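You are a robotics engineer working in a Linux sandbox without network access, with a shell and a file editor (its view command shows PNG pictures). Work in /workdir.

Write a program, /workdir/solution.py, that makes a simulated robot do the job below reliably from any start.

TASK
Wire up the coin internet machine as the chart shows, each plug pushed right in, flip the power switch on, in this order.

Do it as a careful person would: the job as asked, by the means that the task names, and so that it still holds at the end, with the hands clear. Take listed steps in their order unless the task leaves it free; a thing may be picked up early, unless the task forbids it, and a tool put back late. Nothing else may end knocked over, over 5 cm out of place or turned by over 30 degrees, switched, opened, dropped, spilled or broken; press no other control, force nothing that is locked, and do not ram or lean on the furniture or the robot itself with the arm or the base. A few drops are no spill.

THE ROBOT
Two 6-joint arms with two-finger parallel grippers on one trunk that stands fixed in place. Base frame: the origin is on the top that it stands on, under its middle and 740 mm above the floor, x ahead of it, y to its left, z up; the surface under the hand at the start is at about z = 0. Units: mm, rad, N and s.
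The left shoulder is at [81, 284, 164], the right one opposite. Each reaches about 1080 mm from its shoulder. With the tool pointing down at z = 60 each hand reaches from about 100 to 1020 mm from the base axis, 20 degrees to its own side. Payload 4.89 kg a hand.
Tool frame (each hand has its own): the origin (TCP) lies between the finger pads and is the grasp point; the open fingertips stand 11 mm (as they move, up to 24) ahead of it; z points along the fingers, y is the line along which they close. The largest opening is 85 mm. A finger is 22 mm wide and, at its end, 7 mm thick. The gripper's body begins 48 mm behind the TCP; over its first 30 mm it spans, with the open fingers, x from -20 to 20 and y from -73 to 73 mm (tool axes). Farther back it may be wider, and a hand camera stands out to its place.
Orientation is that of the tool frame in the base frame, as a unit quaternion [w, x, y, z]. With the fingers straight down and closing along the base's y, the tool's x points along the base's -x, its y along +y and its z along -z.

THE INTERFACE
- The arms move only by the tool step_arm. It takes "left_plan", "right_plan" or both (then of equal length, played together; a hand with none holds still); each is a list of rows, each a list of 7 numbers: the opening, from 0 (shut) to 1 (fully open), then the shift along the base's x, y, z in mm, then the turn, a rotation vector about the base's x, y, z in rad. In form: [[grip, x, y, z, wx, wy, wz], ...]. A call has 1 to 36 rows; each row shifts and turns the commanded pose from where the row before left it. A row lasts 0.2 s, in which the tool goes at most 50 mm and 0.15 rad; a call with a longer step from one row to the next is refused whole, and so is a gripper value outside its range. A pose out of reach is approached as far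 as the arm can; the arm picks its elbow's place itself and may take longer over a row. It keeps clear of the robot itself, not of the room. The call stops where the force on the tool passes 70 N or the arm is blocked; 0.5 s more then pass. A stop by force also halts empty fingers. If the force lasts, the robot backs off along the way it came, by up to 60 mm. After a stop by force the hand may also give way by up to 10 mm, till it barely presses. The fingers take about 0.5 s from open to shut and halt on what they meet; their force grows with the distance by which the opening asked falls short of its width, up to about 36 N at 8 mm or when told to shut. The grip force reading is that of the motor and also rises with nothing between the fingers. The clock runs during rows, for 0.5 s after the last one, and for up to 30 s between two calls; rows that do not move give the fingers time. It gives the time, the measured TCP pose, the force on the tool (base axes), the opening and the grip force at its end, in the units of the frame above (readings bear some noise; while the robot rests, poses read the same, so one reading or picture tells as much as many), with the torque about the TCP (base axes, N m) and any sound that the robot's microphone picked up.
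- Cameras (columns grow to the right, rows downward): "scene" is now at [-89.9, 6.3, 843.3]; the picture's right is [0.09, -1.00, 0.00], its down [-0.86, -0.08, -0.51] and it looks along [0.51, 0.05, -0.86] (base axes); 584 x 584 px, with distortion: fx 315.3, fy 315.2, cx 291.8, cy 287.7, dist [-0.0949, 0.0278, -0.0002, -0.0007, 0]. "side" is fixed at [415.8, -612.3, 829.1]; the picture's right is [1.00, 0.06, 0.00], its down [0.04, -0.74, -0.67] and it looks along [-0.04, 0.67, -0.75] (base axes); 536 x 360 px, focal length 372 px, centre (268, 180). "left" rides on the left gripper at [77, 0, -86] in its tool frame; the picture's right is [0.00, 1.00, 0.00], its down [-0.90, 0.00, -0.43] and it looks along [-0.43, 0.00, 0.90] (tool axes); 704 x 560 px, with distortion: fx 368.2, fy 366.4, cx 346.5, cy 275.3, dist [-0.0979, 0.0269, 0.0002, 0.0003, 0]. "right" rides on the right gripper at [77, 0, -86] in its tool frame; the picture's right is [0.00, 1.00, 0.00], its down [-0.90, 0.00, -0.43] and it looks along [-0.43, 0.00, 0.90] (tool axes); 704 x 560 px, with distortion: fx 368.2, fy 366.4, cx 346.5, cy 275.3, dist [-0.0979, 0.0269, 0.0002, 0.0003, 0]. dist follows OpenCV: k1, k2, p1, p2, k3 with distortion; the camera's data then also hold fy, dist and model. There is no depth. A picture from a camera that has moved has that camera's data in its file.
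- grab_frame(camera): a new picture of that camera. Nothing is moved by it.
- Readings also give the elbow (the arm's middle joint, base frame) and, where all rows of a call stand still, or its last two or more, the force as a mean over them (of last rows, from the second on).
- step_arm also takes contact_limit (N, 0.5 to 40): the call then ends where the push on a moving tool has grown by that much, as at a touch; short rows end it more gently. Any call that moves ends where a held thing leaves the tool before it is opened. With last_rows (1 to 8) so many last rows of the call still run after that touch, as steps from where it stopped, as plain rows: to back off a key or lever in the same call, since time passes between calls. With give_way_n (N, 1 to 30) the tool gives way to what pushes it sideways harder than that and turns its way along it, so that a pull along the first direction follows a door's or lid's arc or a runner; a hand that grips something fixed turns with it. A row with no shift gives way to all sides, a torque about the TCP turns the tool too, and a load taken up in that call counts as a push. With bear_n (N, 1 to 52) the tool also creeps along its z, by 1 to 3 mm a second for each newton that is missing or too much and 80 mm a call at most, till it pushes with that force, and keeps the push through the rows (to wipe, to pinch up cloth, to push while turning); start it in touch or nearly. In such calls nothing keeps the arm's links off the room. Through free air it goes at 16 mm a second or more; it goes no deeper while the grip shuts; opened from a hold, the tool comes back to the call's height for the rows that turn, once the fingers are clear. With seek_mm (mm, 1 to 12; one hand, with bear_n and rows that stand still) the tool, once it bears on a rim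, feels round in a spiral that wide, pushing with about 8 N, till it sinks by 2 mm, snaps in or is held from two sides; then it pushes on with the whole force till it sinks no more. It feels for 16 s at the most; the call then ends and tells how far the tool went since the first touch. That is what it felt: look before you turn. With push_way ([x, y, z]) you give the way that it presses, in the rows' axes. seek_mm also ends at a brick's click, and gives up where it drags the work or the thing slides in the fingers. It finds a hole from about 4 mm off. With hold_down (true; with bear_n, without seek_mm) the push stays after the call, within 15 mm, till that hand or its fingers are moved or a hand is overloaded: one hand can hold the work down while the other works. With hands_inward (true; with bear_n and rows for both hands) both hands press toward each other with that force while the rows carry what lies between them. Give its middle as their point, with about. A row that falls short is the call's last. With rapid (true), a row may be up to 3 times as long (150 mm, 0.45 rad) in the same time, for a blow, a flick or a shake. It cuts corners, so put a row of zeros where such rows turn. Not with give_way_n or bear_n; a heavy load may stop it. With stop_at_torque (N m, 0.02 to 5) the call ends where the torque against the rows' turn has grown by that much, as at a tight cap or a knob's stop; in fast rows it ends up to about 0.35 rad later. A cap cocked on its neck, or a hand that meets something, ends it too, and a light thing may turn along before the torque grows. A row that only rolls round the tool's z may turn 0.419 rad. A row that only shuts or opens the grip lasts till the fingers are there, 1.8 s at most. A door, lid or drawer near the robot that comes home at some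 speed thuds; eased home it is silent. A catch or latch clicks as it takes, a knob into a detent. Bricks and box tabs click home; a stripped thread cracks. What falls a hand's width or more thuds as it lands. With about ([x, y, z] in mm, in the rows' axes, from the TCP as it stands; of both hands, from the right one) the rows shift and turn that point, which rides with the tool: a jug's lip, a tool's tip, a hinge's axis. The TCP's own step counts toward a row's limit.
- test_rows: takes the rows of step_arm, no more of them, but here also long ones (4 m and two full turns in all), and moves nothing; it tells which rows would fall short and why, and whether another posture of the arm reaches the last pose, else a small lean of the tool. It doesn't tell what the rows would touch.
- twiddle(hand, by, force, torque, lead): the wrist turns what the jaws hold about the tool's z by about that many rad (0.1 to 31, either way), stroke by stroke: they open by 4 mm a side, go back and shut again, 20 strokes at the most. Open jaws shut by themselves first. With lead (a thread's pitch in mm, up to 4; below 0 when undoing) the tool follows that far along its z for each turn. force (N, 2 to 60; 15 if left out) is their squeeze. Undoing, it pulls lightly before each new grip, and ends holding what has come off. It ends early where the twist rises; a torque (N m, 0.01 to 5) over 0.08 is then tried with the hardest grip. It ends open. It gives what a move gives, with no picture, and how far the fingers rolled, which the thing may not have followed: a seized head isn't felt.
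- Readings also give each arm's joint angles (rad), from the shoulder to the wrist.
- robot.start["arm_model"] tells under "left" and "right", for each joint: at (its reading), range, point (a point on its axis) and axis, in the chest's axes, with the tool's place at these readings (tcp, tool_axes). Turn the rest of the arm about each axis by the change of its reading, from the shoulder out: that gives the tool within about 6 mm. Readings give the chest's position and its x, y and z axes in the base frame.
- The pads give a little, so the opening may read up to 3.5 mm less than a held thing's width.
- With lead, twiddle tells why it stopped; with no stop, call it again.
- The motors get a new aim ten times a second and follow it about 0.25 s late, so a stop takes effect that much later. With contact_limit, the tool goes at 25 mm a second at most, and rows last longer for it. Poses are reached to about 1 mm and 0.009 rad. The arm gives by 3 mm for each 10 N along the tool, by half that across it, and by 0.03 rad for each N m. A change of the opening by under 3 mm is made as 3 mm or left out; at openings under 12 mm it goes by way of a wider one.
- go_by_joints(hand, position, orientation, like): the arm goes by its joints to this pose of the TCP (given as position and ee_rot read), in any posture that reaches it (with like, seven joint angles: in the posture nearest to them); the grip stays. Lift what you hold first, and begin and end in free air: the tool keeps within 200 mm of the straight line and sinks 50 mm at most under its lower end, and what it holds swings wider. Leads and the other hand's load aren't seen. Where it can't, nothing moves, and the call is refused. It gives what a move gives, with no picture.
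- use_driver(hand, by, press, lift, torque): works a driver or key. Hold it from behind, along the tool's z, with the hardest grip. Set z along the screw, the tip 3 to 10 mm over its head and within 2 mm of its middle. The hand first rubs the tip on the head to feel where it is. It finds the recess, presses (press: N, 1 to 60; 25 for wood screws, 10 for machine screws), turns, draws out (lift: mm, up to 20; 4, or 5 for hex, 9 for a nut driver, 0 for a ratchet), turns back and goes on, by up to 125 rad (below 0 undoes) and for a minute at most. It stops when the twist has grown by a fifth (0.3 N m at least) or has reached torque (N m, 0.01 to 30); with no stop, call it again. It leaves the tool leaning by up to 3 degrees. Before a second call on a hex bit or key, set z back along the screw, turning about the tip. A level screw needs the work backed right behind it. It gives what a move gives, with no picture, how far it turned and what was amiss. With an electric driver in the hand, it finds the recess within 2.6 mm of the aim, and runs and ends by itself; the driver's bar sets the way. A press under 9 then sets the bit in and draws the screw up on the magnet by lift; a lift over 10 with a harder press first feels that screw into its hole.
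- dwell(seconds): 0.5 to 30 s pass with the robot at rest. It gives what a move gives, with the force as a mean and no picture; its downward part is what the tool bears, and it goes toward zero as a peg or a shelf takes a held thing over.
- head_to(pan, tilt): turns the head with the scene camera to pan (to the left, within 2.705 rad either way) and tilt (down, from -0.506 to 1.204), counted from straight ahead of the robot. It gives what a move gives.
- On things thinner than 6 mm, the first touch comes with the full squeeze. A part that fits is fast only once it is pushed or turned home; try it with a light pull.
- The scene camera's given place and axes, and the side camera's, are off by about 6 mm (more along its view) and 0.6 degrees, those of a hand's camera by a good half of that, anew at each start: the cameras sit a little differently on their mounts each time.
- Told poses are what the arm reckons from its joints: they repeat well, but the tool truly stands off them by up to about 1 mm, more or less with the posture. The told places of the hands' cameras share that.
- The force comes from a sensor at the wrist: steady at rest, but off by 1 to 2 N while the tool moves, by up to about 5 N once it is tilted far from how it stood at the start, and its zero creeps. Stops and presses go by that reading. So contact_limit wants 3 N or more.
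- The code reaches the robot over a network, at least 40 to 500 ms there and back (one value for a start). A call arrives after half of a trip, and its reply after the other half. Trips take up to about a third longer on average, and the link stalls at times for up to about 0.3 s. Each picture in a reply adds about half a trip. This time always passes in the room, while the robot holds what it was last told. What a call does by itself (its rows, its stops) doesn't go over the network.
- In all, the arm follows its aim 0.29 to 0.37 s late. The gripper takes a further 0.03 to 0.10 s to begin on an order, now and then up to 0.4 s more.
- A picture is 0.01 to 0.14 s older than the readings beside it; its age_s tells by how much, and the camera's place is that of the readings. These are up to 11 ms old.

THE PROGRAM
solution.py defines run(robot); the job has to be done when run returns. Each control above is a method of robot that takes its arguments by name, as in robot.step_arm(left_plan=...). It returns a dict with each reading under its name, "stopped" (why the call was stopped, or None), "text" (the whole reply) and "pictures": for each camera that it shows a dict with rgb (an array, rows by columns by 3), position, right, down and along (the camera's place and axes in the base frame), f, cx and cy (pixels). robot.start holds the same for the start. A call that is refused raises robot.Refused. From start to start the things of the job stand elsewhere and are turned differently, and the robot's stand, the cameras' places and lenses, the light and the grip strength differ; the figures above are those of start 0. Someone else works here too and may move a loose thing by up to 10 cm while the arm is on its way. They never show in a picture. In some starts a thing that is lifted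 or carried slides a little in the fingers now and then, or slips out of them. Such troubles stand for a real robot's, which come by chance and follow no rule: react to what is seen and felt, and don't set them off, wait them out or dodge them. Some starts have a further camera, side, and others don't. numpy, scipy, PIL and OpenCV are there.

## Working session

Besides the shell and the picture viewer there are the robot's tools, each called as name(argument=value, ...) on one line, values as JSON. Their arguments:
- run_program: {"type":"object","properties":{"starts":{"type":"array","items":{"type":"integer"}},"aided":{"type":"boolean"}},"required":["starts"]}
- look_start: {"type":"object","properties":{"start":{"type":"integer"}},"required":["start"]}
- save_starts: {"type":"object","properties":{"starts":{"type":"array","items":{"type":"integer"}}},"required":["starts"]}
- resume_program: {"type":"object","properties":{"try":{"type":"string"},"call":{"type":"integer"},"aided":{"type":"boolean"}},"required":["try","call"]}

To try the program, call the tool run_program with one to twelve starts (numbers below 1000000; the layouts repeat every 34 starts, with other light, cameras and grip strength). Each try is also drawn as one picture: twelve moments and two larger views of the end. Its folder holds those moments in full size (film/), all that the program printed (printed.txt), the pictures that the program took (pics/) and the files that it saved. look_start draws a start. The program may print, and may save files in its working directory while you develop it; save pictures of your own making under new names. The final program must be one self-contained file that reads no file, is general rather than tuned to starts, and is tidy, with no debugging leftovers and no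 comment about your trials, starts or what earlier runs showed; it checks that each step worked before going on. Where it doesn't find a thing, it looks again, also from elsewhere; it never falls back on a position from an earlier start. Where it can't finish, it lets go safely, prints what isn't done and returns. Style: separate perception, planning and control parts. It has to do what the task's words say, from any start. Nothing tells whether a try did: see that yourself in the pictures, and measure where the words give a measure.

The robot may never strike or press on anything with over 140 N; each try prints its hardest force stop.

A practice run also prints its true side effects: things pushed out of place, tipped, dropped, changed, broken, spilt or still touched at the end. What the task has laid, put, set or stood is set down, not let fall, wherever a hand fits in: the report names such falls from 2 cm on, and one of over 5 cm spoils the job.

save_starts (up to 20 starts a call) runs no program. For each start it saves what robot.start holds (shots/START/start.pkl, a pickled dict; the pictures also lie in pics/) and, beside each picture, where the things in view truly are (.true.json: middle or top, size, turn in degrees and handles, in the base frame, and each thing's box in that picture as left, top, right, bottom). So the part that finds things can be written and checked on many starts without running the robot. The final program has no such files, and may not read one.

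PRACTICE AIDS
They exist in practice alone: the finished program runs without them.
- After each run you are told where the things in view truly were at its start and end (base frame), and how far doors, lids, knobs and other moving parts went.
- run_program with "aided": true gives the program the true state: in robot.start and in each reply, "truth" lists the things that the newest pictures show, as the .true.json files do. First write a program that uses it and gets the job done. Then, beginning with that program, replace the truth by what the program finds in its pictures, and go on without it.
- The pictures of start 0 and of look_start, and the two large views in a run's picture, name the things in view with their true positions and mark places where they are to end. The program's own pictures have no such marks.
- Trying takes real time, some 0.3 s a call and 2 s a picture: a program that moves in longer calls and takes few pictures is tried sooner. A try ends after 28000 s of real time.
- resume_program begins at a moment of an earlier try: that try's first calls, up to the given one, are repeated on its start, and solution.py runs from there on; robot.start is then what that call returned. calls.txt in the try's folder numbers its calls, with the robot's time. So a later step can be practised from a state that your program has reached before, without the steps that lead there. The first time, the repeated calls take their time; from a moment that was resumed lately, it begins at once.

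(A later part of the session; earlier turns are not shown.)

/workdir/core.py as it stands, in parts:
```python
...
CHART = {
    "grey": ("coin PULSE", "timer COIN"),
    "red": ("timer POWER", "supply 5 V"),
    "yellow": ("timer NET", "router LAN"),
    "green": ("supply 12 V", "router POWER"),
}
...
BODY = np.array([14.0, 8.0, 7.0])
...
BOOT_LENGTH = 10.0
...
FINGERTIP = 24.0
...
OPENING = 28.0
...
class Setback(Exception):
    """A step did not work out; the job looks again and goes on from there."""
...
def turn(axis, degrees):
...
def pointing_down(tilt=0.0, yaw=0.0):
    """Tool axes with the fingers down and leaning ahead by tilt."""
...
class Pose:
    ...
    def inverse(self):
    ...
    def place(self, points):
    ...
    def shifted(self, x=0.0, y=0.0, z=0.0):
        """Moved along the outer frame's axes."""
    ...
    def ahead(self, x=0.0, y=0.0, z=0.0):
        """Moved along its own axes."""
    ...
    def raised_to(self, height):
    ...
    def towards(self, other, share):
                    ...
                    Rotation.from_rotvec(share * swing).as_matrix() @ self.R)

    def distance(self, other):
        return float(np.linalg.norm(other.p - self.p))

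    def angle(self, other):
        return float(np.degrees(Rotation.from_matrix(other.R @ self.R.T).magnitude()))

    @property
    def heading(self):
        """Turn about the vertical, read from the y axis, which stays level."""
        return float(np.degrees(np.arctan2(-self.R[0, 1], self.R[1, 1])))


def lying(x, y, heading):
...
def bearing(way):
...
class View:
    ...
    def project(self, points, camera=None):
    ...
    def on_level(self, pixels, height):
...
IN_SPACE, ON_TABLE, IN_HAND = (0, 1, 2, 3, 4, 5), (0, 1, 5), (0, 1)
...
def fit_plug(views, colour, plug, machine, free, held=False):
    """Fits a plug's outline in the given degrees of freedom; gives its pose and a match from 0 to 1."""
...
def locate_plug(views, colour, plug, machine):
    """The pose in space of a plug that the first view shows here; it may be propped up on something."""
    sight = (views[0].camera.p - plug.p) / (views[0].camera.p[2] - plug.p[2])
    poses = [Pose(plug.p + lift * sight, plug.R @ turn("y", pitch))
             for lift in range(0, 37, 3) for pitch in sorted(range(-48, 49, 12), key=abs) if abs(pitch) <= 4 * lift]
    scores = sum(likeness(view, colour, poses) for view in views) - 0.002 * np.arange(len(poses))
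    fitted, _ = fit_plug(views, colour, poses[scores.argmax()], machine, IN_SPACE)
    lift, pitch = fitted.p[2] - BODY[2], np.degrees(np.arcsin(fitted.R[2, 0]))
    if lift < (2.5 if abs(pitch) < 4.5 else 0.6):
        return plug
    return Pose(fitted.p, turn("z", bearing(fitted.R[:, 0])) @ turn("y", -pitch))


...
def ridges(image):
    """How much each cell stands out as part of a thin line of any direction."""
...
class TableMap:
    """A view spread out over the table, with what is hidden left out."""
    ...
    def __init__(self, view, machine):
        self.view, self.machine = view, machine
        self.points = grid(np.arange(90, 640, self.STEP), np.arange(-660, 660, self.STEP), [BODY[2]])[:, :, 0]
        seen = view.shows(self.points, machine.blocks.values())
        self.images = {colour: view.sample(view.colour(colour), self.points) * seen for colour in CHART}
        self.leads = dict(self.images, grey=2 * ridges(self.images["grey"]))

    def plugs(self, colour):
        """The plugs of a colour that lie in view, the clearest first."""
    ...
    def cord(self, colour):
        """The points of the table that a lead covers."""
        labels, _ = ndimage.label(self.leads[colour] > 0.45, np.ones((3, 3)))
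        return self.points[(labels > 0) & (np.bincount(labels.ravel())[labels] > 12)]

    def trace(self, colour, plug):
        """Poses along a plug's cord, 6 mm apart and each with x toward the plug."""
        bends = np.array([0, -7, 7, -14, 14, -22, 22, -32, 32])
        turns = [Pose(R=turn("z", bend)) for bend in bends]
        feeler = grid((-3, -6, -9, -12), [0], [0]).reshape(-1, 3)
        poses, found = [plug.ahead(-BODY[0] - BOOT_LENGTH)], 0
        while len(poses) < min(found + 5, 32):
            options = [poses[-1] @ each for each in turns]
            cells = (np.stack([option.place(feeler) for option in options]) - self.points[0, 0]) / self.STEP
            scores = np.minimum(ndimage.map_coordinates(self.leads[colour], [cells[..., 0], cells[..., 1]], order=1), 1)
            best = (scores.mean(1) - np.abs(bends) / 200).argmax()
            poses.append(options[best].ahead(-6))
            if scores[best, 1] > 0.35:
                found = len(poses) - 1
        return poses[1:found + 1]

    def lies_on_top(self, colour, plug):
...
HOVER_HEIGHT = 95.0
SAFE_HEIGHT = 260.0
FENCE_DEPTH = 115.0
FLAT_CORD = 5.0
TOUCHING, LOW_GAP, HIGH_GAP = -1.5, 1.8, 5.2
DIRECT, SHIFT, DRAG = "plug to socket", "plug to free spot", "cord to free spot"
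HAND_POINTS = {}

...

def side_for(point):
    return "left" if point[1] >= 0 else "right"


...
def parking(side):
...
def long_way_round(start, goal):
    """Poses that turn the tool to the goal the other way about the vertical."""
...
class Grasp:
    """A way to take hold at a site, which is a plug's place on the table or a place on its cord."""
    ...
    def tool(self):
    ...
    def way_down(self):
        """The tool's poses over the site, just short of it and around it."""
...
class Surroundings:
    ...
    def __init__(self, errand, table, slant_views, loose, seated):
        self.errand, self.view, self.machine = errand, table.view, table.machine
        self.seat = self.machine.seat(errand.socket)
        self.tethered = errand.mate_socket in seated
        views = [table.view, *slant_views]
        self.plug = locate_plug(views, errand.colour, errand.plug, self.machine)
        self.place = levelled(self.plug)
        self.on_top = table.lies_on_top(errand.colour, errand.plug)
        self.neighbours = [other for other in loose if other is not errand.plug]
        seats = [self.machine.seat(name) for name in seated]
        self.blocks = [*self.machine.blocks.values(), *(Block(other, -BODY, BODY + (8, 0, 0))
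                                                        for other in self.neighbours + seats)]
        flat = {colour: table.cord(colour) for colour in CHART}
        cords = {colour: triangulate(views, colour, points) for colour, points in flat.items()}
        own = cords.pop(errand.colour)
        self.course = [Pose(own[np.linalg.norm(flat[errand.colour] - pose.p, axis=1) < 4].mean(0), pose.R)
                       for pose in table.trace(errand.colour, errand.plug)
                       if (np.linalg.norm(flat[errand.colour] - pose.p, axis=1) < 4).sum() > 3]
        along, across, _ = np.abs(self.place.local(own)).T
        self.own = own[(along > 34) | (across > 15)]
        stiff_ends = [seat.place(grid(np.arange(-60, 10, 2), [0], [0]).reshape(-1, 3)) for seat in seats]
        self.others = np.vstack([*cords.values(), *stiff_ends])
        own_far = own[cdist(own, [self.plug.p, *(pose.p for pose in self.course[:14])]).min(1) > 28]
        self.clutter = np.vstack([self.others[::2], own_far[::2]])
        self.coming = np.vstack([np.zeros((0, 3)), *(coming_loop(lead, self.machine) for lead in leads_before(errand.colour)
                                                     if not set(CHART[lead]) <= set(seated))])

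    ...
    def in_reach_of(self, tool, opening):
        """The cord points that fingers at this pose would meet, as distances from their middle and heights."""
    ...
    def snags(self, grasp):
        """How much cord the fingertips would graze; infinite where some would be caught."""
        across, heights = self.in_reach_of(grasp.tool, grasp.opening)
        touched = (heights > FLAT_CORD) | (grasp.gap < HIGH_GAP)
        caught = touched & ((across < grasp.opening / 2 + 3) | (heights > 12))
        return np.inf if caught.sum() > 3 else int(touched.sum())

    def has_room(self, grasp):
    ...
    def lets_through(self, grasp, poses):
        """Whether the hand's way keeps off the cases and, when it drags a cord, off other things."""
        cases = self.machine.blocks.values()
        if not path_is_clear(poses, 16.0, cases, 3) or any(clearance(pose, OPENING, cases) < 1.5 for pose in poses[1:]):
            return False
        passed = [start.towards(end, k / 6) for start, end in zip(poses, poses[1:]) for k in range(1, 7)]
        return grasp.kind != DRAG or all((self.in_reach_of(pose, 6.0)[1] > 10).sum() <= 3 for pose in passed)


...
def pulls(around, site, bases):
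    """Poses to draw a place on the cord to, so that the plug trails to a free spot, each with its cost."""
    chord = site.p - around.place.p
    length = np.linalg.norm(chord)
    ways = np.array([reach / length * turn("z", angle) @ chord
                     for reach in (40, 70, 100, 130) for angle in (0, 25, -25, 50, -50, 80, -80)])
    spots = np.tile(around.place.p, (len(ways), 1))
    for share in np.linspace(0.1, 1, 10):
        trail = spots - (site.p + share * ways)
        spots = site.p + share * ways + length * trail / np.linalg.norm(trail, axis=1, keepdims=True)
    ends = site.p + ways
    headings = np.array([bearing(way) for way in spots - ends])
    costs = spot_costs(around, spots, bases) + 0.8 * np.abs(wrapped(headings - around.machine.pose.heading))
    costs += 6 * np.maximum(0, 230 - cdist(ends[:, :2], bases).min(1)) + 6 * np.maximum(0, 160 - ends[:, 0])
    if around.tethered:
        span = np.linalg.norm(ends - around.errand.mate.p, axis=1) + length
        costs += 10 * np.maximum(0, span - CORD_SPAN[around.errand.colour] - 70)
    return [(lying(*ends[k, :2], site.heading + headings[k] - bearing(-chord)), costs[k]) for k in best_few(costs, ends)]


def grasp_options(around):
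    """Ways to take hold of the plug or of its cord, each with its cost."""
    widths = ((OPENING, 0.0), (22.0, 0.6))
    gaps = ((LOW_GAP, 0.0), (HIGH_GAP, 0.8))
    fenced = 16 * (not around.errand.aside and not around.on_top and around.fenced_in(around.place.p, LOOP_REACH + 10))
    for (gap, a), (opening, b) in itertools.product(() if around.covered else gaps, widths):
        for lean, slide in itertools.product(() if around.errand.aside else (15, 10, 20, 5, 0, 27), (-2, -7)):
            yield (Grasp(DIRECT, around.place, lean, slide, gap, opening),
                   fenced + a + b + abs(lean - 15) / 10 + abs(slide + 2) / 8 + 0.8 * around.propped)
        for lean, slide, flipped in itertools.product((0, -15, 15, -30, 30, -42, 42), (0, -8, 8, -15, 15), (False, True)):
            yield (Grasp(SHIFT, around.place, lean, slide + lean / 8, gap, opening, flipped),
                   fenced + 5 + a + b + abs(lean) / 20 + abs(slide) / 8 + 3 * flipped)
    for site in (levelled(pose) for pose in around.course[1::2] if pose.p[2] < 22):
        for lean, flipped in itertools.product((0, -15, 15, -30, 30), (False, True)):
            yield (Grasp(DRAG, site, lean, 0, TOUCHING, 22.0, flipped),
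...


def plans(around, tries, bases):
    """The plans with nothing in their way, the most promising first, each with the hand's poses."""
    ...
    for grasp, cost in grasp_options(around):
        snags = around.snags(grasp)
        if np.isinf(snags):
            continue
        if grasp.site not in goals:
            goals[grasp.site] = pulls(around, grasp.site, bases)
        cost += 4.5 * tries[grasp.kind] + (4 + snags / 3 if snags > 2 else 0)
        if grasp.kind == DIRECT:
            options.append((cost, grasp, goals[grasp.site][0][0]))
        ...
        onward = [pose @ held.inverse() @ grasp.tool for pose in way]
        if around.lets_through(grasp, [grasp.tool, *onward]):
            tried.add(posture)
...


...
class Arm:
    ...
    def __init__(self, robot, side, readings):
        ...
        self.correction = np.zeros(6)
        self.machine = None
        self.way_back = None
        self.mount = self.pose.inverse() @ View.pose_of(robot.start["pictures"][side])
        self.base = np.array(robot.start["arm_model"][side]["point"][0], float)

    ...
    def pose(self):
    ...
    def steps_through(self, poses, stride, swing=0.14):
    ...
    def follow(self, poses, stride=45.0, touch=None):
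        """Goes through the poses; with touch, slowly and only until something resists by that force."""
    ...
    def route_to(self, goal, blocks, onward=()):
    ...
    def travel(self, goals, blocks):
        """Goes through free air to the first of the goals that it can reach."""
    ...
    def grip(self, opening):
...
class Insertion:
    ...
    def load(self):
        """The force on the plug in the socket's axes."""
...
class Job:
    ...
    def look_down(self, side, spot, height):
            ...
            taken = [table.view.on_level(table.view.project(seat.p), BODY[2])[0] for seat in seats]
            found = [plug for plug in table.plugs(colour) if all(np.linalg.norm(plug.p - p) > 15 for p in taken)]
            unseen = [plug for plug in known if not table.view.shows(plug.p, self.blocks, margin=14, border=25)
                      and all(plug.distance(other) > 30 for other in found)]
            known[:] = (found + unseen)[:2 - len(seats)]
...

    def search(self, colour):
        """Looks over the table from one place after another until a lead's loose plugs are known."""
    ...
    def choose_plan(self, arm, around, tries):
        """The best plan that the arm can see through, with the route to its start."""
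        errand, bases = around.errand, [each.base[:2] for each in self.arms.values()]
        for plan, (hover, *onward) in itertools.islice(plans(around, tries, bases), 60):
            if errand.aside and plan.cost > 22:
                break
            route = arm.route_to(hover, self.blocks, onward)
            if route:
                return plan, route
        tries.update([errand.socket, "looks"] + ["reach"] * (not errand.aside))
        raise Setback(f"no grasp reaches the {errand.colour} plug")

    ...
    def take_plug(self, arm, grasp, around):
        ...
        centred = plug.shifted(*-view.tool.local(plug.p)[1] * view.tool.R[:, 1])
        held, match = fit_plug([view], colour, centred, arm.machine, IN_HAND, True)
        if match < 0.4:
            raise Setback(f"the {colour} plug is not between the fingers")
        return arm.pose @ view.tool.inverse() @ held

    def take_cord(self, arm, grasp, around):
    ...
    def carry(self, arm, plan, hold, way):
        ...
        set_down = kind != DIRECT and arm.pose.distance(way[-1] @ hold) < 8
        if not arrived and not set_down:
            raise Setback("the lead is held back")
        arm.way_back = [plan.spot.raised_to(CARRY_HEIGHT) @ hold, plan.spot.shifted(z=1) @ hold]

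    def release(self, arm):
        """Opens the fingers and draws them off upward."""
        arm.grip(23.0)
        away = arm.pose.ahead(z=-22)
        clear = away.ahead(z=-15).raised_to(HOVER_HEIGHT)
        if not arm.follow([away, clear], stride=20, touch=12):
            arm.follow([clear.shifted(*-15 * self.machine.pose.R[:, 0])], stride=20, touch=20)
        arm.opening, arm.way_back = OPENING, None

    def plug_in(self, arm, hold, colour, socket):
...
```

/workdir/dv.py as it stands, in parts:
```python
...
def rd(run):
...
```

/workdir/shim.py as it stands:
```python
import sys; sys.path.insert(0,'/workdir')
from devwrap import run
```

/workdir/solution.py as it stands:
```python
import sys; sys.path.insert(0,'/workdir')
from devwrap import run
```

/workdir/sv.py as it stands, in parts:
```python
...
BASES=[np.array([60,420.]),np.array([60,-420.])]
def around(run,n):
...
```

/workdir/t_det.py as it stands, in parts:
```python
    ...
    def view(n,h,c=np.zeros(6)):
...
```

View /workdir/tmp/a.png

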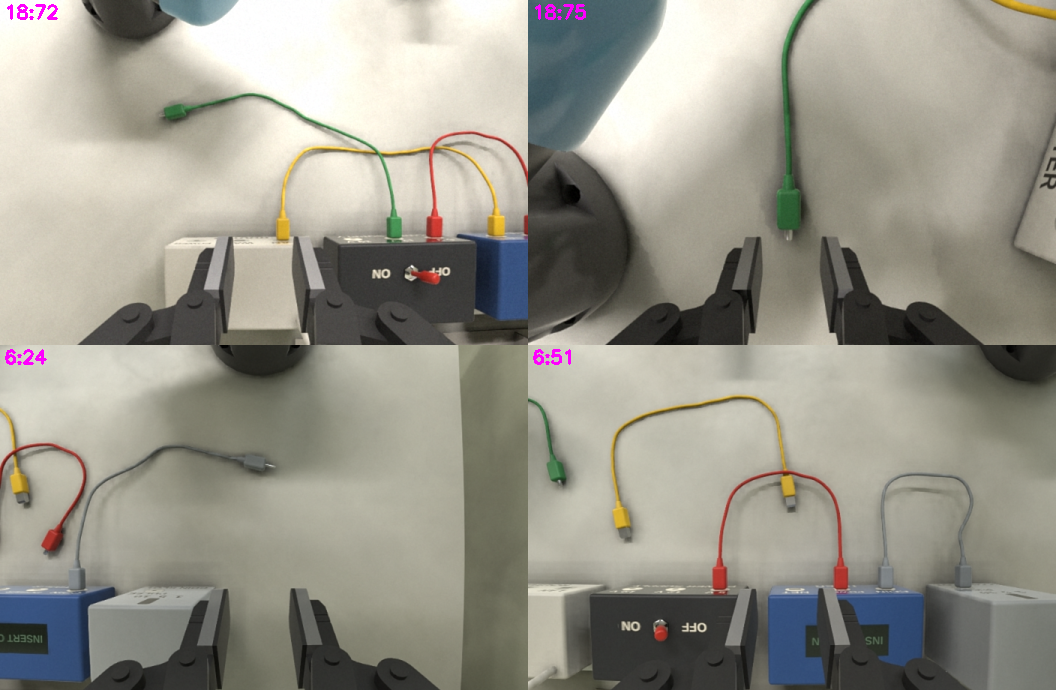

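```bash
cd /workdir; cat > probe.py <<'EOF'
import sys; sys.path.insert(0,'/workdir')
from core import *
import pickle,re
def run(robot):
    j=Job(robot); rng=np.random.default_rng(0); out=[]
    for side,n,sy in(('right',900,-1),('left',500,-1),('left',400,1)):
        for a in j.arms.values(): a.travel([parking(a.side)],[])
        arm=j.arms[side]; arm.travel([Pose((400,150*sy,265),pointing_down(-25))],[])
        for _ in range(n):
            x,y,h,l=rng.uniform(130,380),sy*rng.uniform(130,560),rng.uniform(-180,180),rng.uniform(-42,42)
            g=Grasp(DRAG,lying(x,y,h),l,0,1.8,28); w=g.way_down()
            up,over=arm.pose.raised_to(SAFE_HEIGHT),w[0].raised_to(SAFE_HEIGHT); res=[]
            for route in([up,over],[up,*long_way_round(up,over),over]):
                rows=[[.33,*map(float,s)] for s in arm.steps_through(route+w,4000,2.0)]
                t=robot.test_rows(**{side+'_plan':rows})['text']; m=re.search(r'\(row (\d+): ([^;]*);',t)
                res.append((m and len(rows)-int(m.group(1)),m and m.group(2),'another posture' in t))
                if not m or 'joint 6' not in t: break
            out.append((side,x,y,h,l,res))
    pickle.dump(out,open('probe.pkl','wb')); print(t)
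EOF
cp probe.py solution.py
```

```text
(no output)
```

run_program(starts=[0], aided=true)

```text
start 0: the program ran to its end; ended at 605 s after 1978 calls; force stops 0; side effects: none; picture: runs/016_start0/film.png
truly, at the start (base frame, mm): grey lead middle [276.0, 329.0, 3.0]; grey plug middle [389.0, 346.0, 7.0], turned -116.0 degrees; grey plug middle [331.0, 229.0, 7.0], turned -116.0 degrees; red lead middle [204.0, 242.0, 4.0]; red plug middle [287.0, 322.0, 7.0], turned -83.0 degrees; red plug middle [303.0, 183.0, 7.0], turned -83.0 degrees; yellow lead middle [234.0, 67.0, 3.0]; yellow plug middle [373.0, 176.0, 7.0], turned -106.0 degrees; yellow plug middle [307.0, -54.0, 7.0], turned -106.0 degrees; green lead middle [240.0, -209.0, 3.0]; green plug middle [335.0, -111.0, 7.0], turned -88.0 degrees; green plug middle [341.0, -301.0, 7.0], turned -88.0 degrees; power switch middle [463.0, -7.0, 100.0], turned to -25.0 degrees (shut -25.0, open 25.0); wiring chart middle [667.0, 67.0, 163.0], turned -89.0 degrees
truly, at the end (base frame, mm): grey lead middle [276.0, 329.0, 3.0]; grey plug middle [389.0, 346.0, 7.0], turned -116.0 degrees; grey plug middle [331.0, 229.0, 7.0], turned -116.0 degrees; red lead middle [204.0, 242.0, 4.0]; red plug middle [287.0, 322.0, 7.0], turned -83.0 degrees; red plug middle [303.0, 183.0, 7.0], turned -83.0 degrees; yellow lead middle [234.0, 67.0, 3.0]; yellow plug middle [373.0, 176.0, 7.0], turned -106.0 degrees; yellow plug middle [307.0, -54.0, 7.0], turned -106.0 degrees; green lead middle [240.0, -209.0, 3.0]; green plug middle [335.0, -111.0, 7.0], turned -88.0 degrees; green plug middle [341.0, -301.0, 7.0], turned -88.0 degrees; power switch middle [463.0, -7.0, 100.0], turned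 to -25.0 degrees (shut -25.0, open 25.0); wiring chart middle [667.0, 67.0, 163.0], turned -89.0 degrees
truly, parts that move: power switch turns from -25 (shut) to 25 (open) degrees: -25 at the start, -25 to -25 on the way, -25 at the end
left hand would fall short: row 2, 3, 4, 5 (row 2: the arm would meet the robot's body; short by 108.0 mm and 0.506 rad; no clear posture reaches the last pose from here)
```

```bash
cd /workdir; cp shim.py solution.py; cat > t_probe.py <<'EOF'
from core import *
import pickle
o=pickle.load(open('runs/016_start0/probe.pkl','rb'))
ims=[]
col={None:(0,170,0),'body':(0,0,255),'other':(255,0,0),'6':(255,0,255),'3':(0,180,255)}
def key(r):
    t=r[-1][1]
    return None if t is None else 'body' if 'body' in t else 'other' if 'other' in t else t.split()[1] if t.split()[1] in col else '3'
for part in(o[:900],o[1400:],o[900:1400]):
  for back in(200,):
    im=np.full((560,620,3),255,np.uint8); f=lambda p:(int(20+abs(p[1])*.85),int(540-(p[0]+20)*.95))
    for side,x,y,h,l,r in part:
        t=Grasp(DRAG,lying(x,y,h),l,0,1.8,28).tool; w=t.place((0,0,-back)); c=t.place((20,0,-back))
        cv2.circle(im,f(w),3,col[key(r)],-1); cv2.line(im,f(w),f(w+.5*(c-w)),col[key(r)],1)
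    for rr in(200,250,300): cv2.ellipse(im,f((60,420)),(int(rr*.85),int(rr*.95)),0,0,360,(0,0,0))
    cv2.circle(im,f((60,420)),8,(0,0,0),-1); ims.append(im)
cv2.imwrite('tmp/a.png',np.hstack(ims))
EOF
python t_probe.py
```

```text
(no output)
```

View /workdir/tmp/a.png

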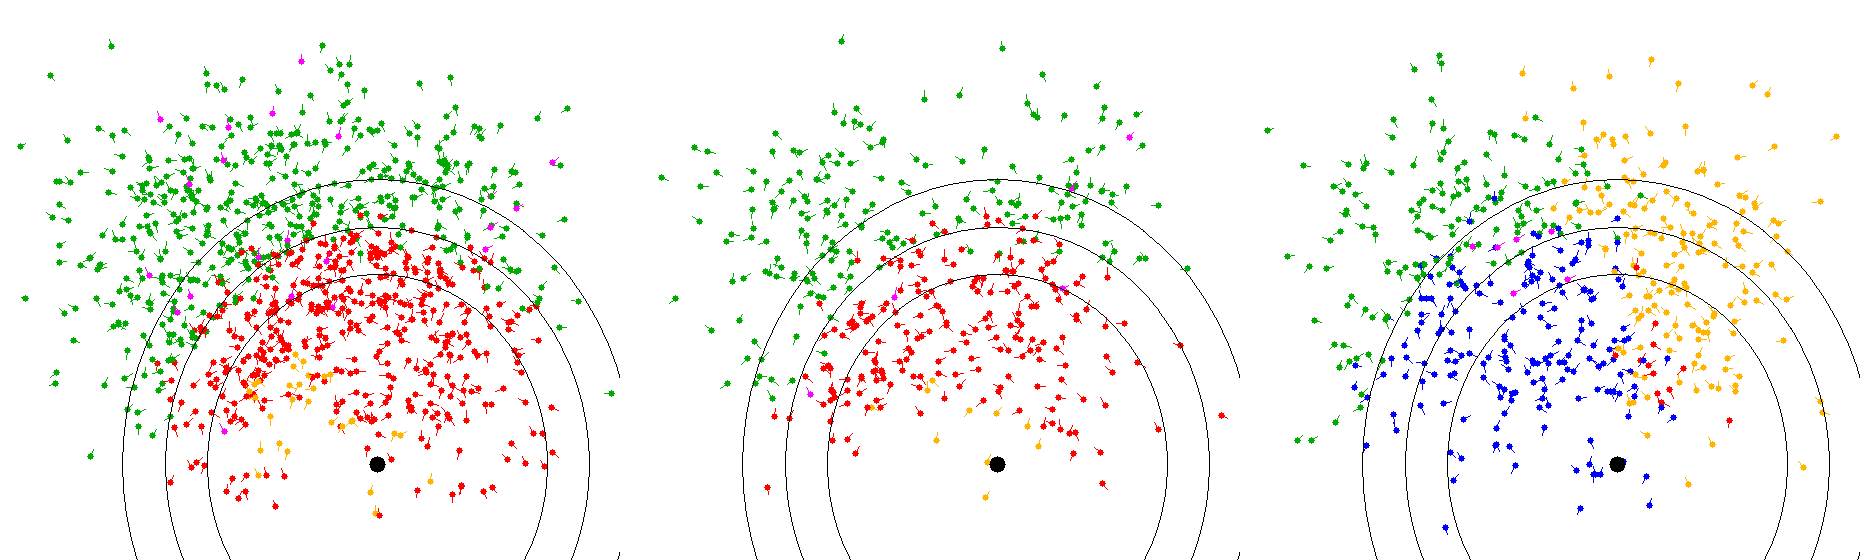

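```bash
cd /workdir; cat > t_probe2.py <<'EOF'
from core import *
import pickle
o=pickle.load(open('runs/016_start0/probe.pkl','rb')); o=o[:900]+o[1400:]
o=[x for x in o if not (x[5][-1][1] or '').startswith('joint 6')]
ok=np.array([x[5][-1][1] is None for x in o])
T=[Grasp(DRAG,lying(x,y,h),l,0,1.8,28).tool for _,x,y,h,l,r in o]; B=np.array([(60,np.sign(x[2])*420) for x in o])
for back in(120,160,200,240,280):
  for cx in(0,15):
    d=np.linalg.norm(np.array([t.place((cx,0,-back))[:2] for t in T])-B,axis=1)
    e=[((d>t)!=ok).sum() for t in range(180,300,2)]
    print(back,cx,min(e),180+2*np.argmin(e),np.sort(d[ok])[[0,3,10,20]].round(),np.sort(d[~ok])[[-20,-10,-3,-1]].round())
EOF
python t_probe2.py
cat > t_false.py <<'EOF'
from dv import *
import re,sys
from multiprocessing import Pool
def one(a):
    run,n=a; v=load(run,n); t=TableMap(v,v.machine); out=[]
    for c in CHART:
        tr=[np.array(x['centre']) for x in v.truth if x['name']==c+' plug']
        for p in t.plugs(c):
            m=fit_plug([v],c,p,v.machine,ON_TABLE)[1]; d=min([np.linalg.norm(v.on_level(v.project(q),7)[0]-p.p) for q in tr],default=99)
            z=min(tr,key=lambda q:np.linalg.norm(v.on_level(v.project(q),7)[0]-p.p))[2] if tr else 0
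            ray=p.p-v.camera.p
            out.append((run,n,c,p.p[:2].round(),m,len(t.trace(c,p)),d,z,np.degrees(np.arccos(-ray[2]/np.linalg.norm(ray)))))
    return out
if __name__=='__main__':
    jobs=[]
    for f in sorted(glob.glob('runs/01[45]*/log.txt')):
        L=open(f).read().split('\n'); last=None
        for l in L:
            m=re.search(r' view (\d+)',l)
            if m: last=int(m.group(1))
            if '  loose' in l and not(f.endswith('start1/log.txt') and last>62): jobs.append((f.split('/')[1],last))
    R=sum(Pool(6).map(one,jobs),[]); pickle.dump(R,open('tmp/false.pkl','wb')); print(len(jobs),len(R))
    for r in R:
        if r[6]>12: print('F',r[0],r[1],r[2],r[3],'m%.2f tr%d d%.0f ang%.0f'%(r[4],r[5],r[6],r[8]))
    for c in CHART:
        g=[r for r in R if r[6]<=12 and r[2]==c and r[7]<20]; print(c,len(g),np.percentile([r[4] for r in g],[0,2,10,50]),np.percentile([r[5] for r in g],[0,2,5,10,50]),max(r[8] for r in g))
EOF
nproc; time python t_false.py
```

```text
120 0 135 244 [181. 188. 203. 220.] [277. 286. 298. 306.]
120 15 144 242 [168. 187. 209. 217.] [277. 286. 307. 310.]
160 0 101 244 [202. 210. 223. 231.] [266. 275. 284. 288.]
160 15 105 246 [189. 203. 226. 230.] [267. 275. 288. 296.]
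200 0 67 246 [222. 227. 235. 242.] [256. 266. 271. 280.]
200 15 71 250 [209. 218. 233. 241.] [256. 270. 278. 281.]
240 0 44 252 [233. 238. 245. 249.] [253. 260. 270. 291.]
240 15 52 252 [227. 231. 238. 246.] [255. 266. 271. 301.]
280 0 41 252 [239. 241. 251. 254.] [260. 267. 283. 314.]
280 15 57 254 [234. 238. 244. 249.] [262. 269. 280. 324.]
2
245 1485
F 014_start0 11 yellow [190. -49.] m0.73 tr31 d118 ang51
F 014_start0 27 yellow [305. 176.] m0.67 tr9 d68 ang11
F 014_start14 16 grey [ 96. 476.] m0.67 tr0 d259 ang41
F 014_start14 26 grey [  90. -373.] m0.55 tr0 d663 ang50
F 014_start14 82 yellow [355. 117.] m0.68 tr31 d64 ang47
F 015_start1 43 red [318. 119.] m0.74 tr31 d99 ang48
F 015_start1 56 grey [100. 364.] m0.00 tr0 d339 ang46
F 015_start1 56 grey [ 96. 421.] m0.59 tr0 d365 ang49
F 015_start1 62 grey [ 94. 431.] m0.00 tr0 d370 ang50
F 015_start11 14 yellow [ 211. -109.] m0.68 tr31 d93 ang49
F 015_start11 19 grey [ 90. 483.] m0.67 tr1 d276 ang42
F 015_start11 56 grey [ 81. 377.] m0.60 tr0 d344 ang51
F 015_start11 77 red [308.  20.] m0.74 tr0 d108 ang47
F 015_start13 16 grey [ 93. 478.] m0.66 tr0 d276 ang41
F 015_start13 26 grey [  77. -372.] m0.62 tr0 d667 ang51
F 015_start13 33 yellow [ 168. -130.] m0.88 tr31 d92 ang50
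F 015_start13 39 grey [ 79. 378.] m0.62 tr0 d347 ang52
F 015_start15 36 yellow [ 124. -161.] m0.66 tr0 d93 ang50
F 015_start15 83 grey [ 137. -333.] m0.53 tr0 d613 ang28
F 015_start15 101 grey [ 139. -329.] m0.53 tr0 d608 ang28
F 015_start16 22 grey [  81. -375.] m0.62 tr0 d669 ang51
F 015_start16 29 grey [ 84. 380.] m0.73 tr0 d341 ang52
F 015_start17 26 grey [  78. -373.] m0.61 tr0 d668 ang51
F 015_start17 40 red [324. 170.] m0.79 tr31 d93 ang48
F 015_start18 14 yellow [ 214. -127.] m0.68 tr31 d94 ang50
F 015_start18 26 grey [  81. -373.] m0.65 tr0 d666 ang51
F 015_start18 39 grey [ 88. 377.] m0.62 tr0 d337 ang51
F 015_start18 72 grey [  93. -364.] m0.73 tr5 d678 ang39
F 015_start18 80 grey [  93. -350.] m0.67 tr0 d667 ang38
F 015_start18 84 grey [  92. -365.] m0.66 tr6 d680 ang39
F 015_start3 40 grey [ 92. 388.] m0.72 tr0 d374 ang53
F 015_start6 50 grey [ 80. 374.] m0.61 tr0 d344 ang51
F 015_start8 24 red [256.  33.] m0.57 tr31 d64 ang47
F 015_start8 37 grey [ 99. 392.] m0.71 tr0 d329 ang52
F 015_start8 43 grey [ 80. 374.] m0.61 tr0 d344 ang51
grey 111 [0.63 0.76 0.81 0.87] [ 7.  20.4 31.  31.  31. ] 43.482464964213044
red 216 [0.6  0.79 0.82 0.86] [ 0.  16.  27.5 31.  31. ] 46.73865680714343
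yellow 287 [0.69 0.73 0.81 0.86] [ 0.   0.  28.3 31.  31. ] 46.32159111545502
green 251 [0.68 0.77 0.8  0.84] [ 0. 13. 17. 25. 31.] 47.99823989093613
real	2m30.928s
user	4m53.997s
sys	0m3.688s
```

```bash
cd /workdir; cp core.py core_v4.py; python - <<'EOF'
s=open('core.py').read()
def rep(a,b):
    global s
    assert s.count(a)==1,(s.count(a),a)
    s=s.replace(a,b)
rep('''    lift, pitch = fitted.p[2] - BODY[2], np.degrees(np.arcsin(fitted.R[2, 0]))
    if lift < (2.5 if abs(pitch) < 4.5 else 0.6):
        return plug
    return Pose(fitted.p, turn("z", bearing(fitted.R[:, 0])) @ turn("y", -pitch))
''','''    if fitted.p[2] < BODY[2] + 3.6:
        return plug
    return Pose(fitted.p, turn("z", bearing(fitted.R[:, 0])) @ turn("y", -np.degrees(np.arcsin(fitted.R[2, 0]))))
''')
rep('''        """The points of the table that a lead covers."""
        labels, _ = ndimage.label(self.leads[colour] > 0.45, np.ones((3, 3)))
        return self.points[(labels > 0) & (np.bincount(labels.ravel())[labels] > 12)]
''','''        """The points of the table that a lead covers; small grey patches are metal pins."""
        labels, _ = ndimage.label(self.leads[colour] > 0.45, np.ones((3, 3)))
        return self.points[(labels > 0) & (np.bincount(labels.ravel())[labels] > (32 if colour == "grey" else 12))]
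''')
rep('''        """Poses along a plug's cord, 6 mm apart and each with x toward the plug."""
''','''        """Poses along a plug's cord, 6 mm apart and each with x toward the plug; it may run under other cords."""
''')
rep('''        poses, found = [plug.ahead(-BODY[0] - BOOT_LENGTH)], 0
        while len(poses) < min(found + 5, 32):
            options = [poses[-1] @ each for each in turns]
            cells = (np.stack([option.place(feeler) for option in options]) - self.points[0, 0]) / self.STEP
            scores = np.minimum(ndimage.map_coordinates(self.leads[colour], [cells[..., 0], cells[..., 1]], order=1), 1)
            best = (scores.mean(1) - np.abs(bends) / 200).argmax()
            poses.append(options[best].ahead(-6))
            if scores[best, 1] > 0.35:
                found = len(poses) - 1
        return poses[1:found + 1]
''','''        poses, found, lost = [plug.ahead(-BODY[0] - BOOT_LENGTH)], 0, 0
        while len(poses) < min(found + 13, 32) and lost < 4:
            options = [poses[-1] @ each for each in turns]
            cells = (np.stack([option.place(feeler) for option in options]) - self.points[0, 0]) / self.STEP
            own, anything = (np.minimum(ndimage.map_coordinates(image, [cells[..., 0], cells[..., 1]], order=1), 1)
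                             for image in (self.leads[colour], self.any_lead))
            best = (np.maximum(own, 0.2 * anything).mean(1) - np.abs(bends) / 200).argmax()
            poses.append(options[best].ahead(-6))
            if own[best, 1] > 0.35:
                found, lost = len(poses) - 1, 0
            lost += anything[best, 1] < 0.35
        return poses[1:found + 1]
''')
rep('''grey=2 * ridges(self.images["grey"]))
''','''grey=2 * ridges(self.images["grey"]))
        self.any_lead = np.max(list(self.leads.values()), axis=0)
''')
# planning
rep('''FLAT_CORD = 5.0
''','''FLAT_CORD = 5.0
WRIST_BACK, WRIST_RADIUS = 250.0, 252.0
RISKY = 25.0
''')
rep('''def side_for(point):''','''def wrist_room(tools, bases):
    """How far the wrist stays outside the circle around an arm's base that the arm cannot fold into."""
    return cdist([tool.place((0, 0, -WRIST_BACK))[:2] for tool in tools], bases).min() - WRIST_RADIUS


def side_for(point):''')
rep('''        self.others = np.vstack([*cords.values(), *stiff_ends])
''','''        self.others = np.vstack([*cords.values(), *stiff_ends])
        self.loops = np.vstack([np.zeros((0, 3)), *(cords[lead] for lead in cords if lead in seated.values())])
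''')
rep('''    @property
    def covered(self):''','''    @functools.cached_property
    def covered(self):''')
rep('''        """How much cord the fingertips would graze; infinite where some would be caught."""
        across, heights = self.in_reach_of(grasp.tool, grasp.opening)
        touched = (heights > FLAT_CORD) | (grasp.gap < HIGH_GAP)
        caught = touched & ((across < grasp.opening / 2 + 3) | (heights > 12))
        return np.inf if caught.sum() > 3 else int(touched.sum())
''','''        """The cost of the cord that the fingertips would graze; risky where some would be caught or lifted."""
        across, heights = self.in_reach_of(grasp.tool, grasp.opening)
        touched = (heights > FLAT_CORD) | (grasp.gap < HIGH_GAP)
        caught = (touched & ((across < grasp.opening / 2 + 3) | (heights > 12))).sum()
        cost = 4 + touched.sum() / 3 if touched.sum() > 2 else 0.0
        return cost + RISKY * (self.covered and grasp.kind != DRAG) + (RISKY + caught) * (caught > 3)
''')
rep('''        passed = [start.towards(end, k / 6) for start, end in zip(poses, poses[1:]) for k in range(1, 7)]
        return grasp.kind != DRAG or all((self.in_reach_of(pose, 6.0)[1] > 10).sum() <= 3 for pose in passed)
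''','''        if grasp.kind != DRAG:
            return True
        passed = [start.towards(end, k / 8) for start, end in zip(poses, poses[1:]) for k in range(1, 9)]
        tips = [pose.place((0, 0, FINGERTIP))[:2] for pose in passed]
        hooks = (cdist(self.loops[:, :2], tips).min(1) < 13).sum() > 3
        return not hooks and all((self.in_reach_of(pose, 6.0)[1] > 10).sum() <= 3 for pose in passed)
''')
rep('''itertools.product(() if around.covered else gaps, widths):''','''itertools.product(gaps, widths):''')
rep('''        snags = around.snags(grasp)
        if np.isinf(snags):
            continue
''','''        snags, wrist = around.snags(grasp), wrist_room(grasp.way_down(), bases)
        if wrist < -14 or (snags >= RISKY and tries["looks"] < 2):
            continue
''')
rep('''        cost += 4.5 * tries[grasp.kind] + (4 + snags / 3 if snags > 2 else 0)
''','''        cost += snags + 4.5 * tries[grasp.kind] + max(0.0, 8 - wrist) / 8
''')
rep('''        if around.lets_through(grasp, [grasp.tool, *onward]):''','''        if wrist_room(onward, bases) > -14 and around.lets_through(grasp, [grasp.tool, *onward]):''')
rep('''    costs += 6 * np.maximum(0, 230 - cdist(ends[:, :2], bases).min(1))''','''    costs += 6 * np.maximum(0, WRIST_RADIUS - cdist(ends[:, :2], bases).min(1))''')
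# control
rep('''        self.machine = None
        self.loose = {colour: [] for colour in CHART}
''','''        self.bases = [arm.base[:2] for arm in self.arms.values()]
        self.machine = None
        self.loose = {colour: [] for colour in CHART}
''')
rep('''            found = [plug for plug in table.plugs(colour) if all(np.linalg.norm(plug.p - p) > 15 for p in taken)]
''','''            found = [plug for plug in table.plugs(colour) if all(np.linalg.norm(plug.p - p) > 15 for p in taken)
                     and cdist([plug.p[:2]], self.bases).min() > 130]
''')
rep('''        errand, bases = around.errand, [each.base[:2] for each in self.arms.values()]
        for plan, (hover, *onward) in itertools.islice(plans(around, tries, bases), 60):
            if errand.aside and plan.cost > 22:
                break
            route = arm.route_to(hover, self.blocks, onward)
            if route:
                return plan, route
''','''        errand, misses = around.errand, Counter()
        for plan, (hover, *onward) in plans(around, tries, self.bases):
            posture = (plan.grasp.site, plan.grasp.lean, plan.grasp.flipped)
            if (errand.aside and plan.cost > 22) or sum(misses.values()) > 60:
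                break
            if misses[posture] < 2:
                route = arm.route_to(hover, self.blocks, onward)
                if route:
                    return plan, route
                misses[posture] += 1
''')
rep('''        held, match = fit_plug([view], colour, centred, arm.machine, IN_HAND, True)
        if match < 0.4:
            raise Setback(f"the {colour} plug is not between the fingers")
        return arm.pose @ view.tool.inverse() @ held
''','''        held, match = fit_plug([view], colour, centred, arm.machine, IN_HAND, True)
        return arm.pose @ view.tool.inverse() @ (held if match > 0.4 else centred)
''')
rep('''        if not arrived and not set_down:
            raise Setback("the lead is held back")
''','''        if not arrived and not set_down:
            if kind == DRAG:
                arm.follow([way[0] @ hold], stride=20, touch=9)
            raise Setback("the lead is held back")
''')
rep('''        """Opens the fingers and draws them off upward."""
        arm.grip(23.0)
        away = arm.pose.ahead(z=-22)
        clear = away.ahead(z=-15).raised_to(HOVER_HEIGHT)
        if not arm.follow([away, clear], stride=20, touch=12):
            arm.follow([clear.shifted(*-15 * self.machine.pose.R[:, 0])], stride=20, touch=20)
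        arm.opening, arm.way_back = OPENING, None
''','''        """Opens the fingers and draws them off upward; where a cord holds them back, they yield to it."""
        arm.grip(23.0)
        away, rest = arm.pose.ahead(z=-22), arm.force
        way = [away, away.ahead(z=-15).raised_to(HOVER_HEIGHT)]
        for _ in range(5):
            if arm.follow(way, stride=20, touch=10):
                break
            pull = (arm.force - rest)[:2]
            arm.follow([arm.pose.shifted(*18 * pull / max(np.linalg.norm(pull), 3.0))], stride=10, touch=10)
            way = [arm.pose.raised_to(HOVER_HEIGHT + 70)]
        arm.opening, arm.way_back = OPENING, None
''')
open('core.py','w').write(s)
EOF
cat > t_ar.py <<'EOF'
from sv import *
import os
for r in sys.argv[1:]:
    run,_,ns=r.partition(':')
    for n in [int(x) for x in ns.split(',')] if ns else [int(os.path.basename(f)[1:4]) for f in sorted(glob.glob(rd(run)+'/s*.pkl'))]:
        t=time.time(); a=around(run,n)
        p=next(plans(a,a.tries,BASES),[None])[0]
        print(run,n,a.errand.colour,'z%.1f'%a.plug.p[2],'cov',a.covered,'top',a.on_top,'course',len(a.course),p and '%s l%d %.1f site %s spot %s'%(p.grasp.kind,p.grasp.lean,p.cost,p.grasp.site.p[:2].round(),p.spot.p[:2].round()),'%.1fs'%(time.time()-t))
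EOF
python t_ar.py 015_start1:53,56,59 015_start15:10,20,57,80 015_start18:63 015_start6:24,51; python sv.py 015_start1:53,56 015_start15:57,80 015_start18:63 015_start6:24
```

```text
015_start1 53 yellow z7.0 cov True top False course 26 cord to free spot l0 17.2 site [262.   3.] spot [ 201. -112.] 1.1s
015_start1 56 yellow z7.0 cov True top False course 25 cord to free spot l0 17.7 site [261.  -2.] spot [ 203. -118.] 1.1s
015_start1 59 yellow z7.0 cov True top False course 25 cord to free spot l0 17.6 site [261.  -1.] spot [ 201. -116.] 1.1s
015_start15 10 grey z7.0 cov False top False course 31 cord to free spot l0 20.9 site [309. 334.] spot [275. 273.] 1.2s
015_start15 20 grey z7.0 cov False top True course 31 cord to free spot l0 14.6 site [315. 378.] spot [295. 344.] 2.2s
015_start15 57 yellow z7.0 cov False top False course 30 plug to socket l15 0.0 site [288.  67.] spot [313.  76.] 1.0s
015_start15 80 green z7.0 cov False top True course 31 plug to free spot l-30 11.2 site [ 197. -270.] spot [ 298. -270.] 2.0s
015_start18 63 green z7.0 cov False top True course 30 cord to free spot l30 16.3 site [ 241. -320.] spot [ 303. -242.] 3.5s
015_start6 24 grey z7.0 cov False top False course 31 cord to free spot l30 18.3 site [247. 353.] spot [307. 273.] 4.3s
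015_start6 51 yellow z7.0 cov True top True course 31 cord to free spot l0 12.5 site [258.  65.] spot [190.  84.] 1.1s
```

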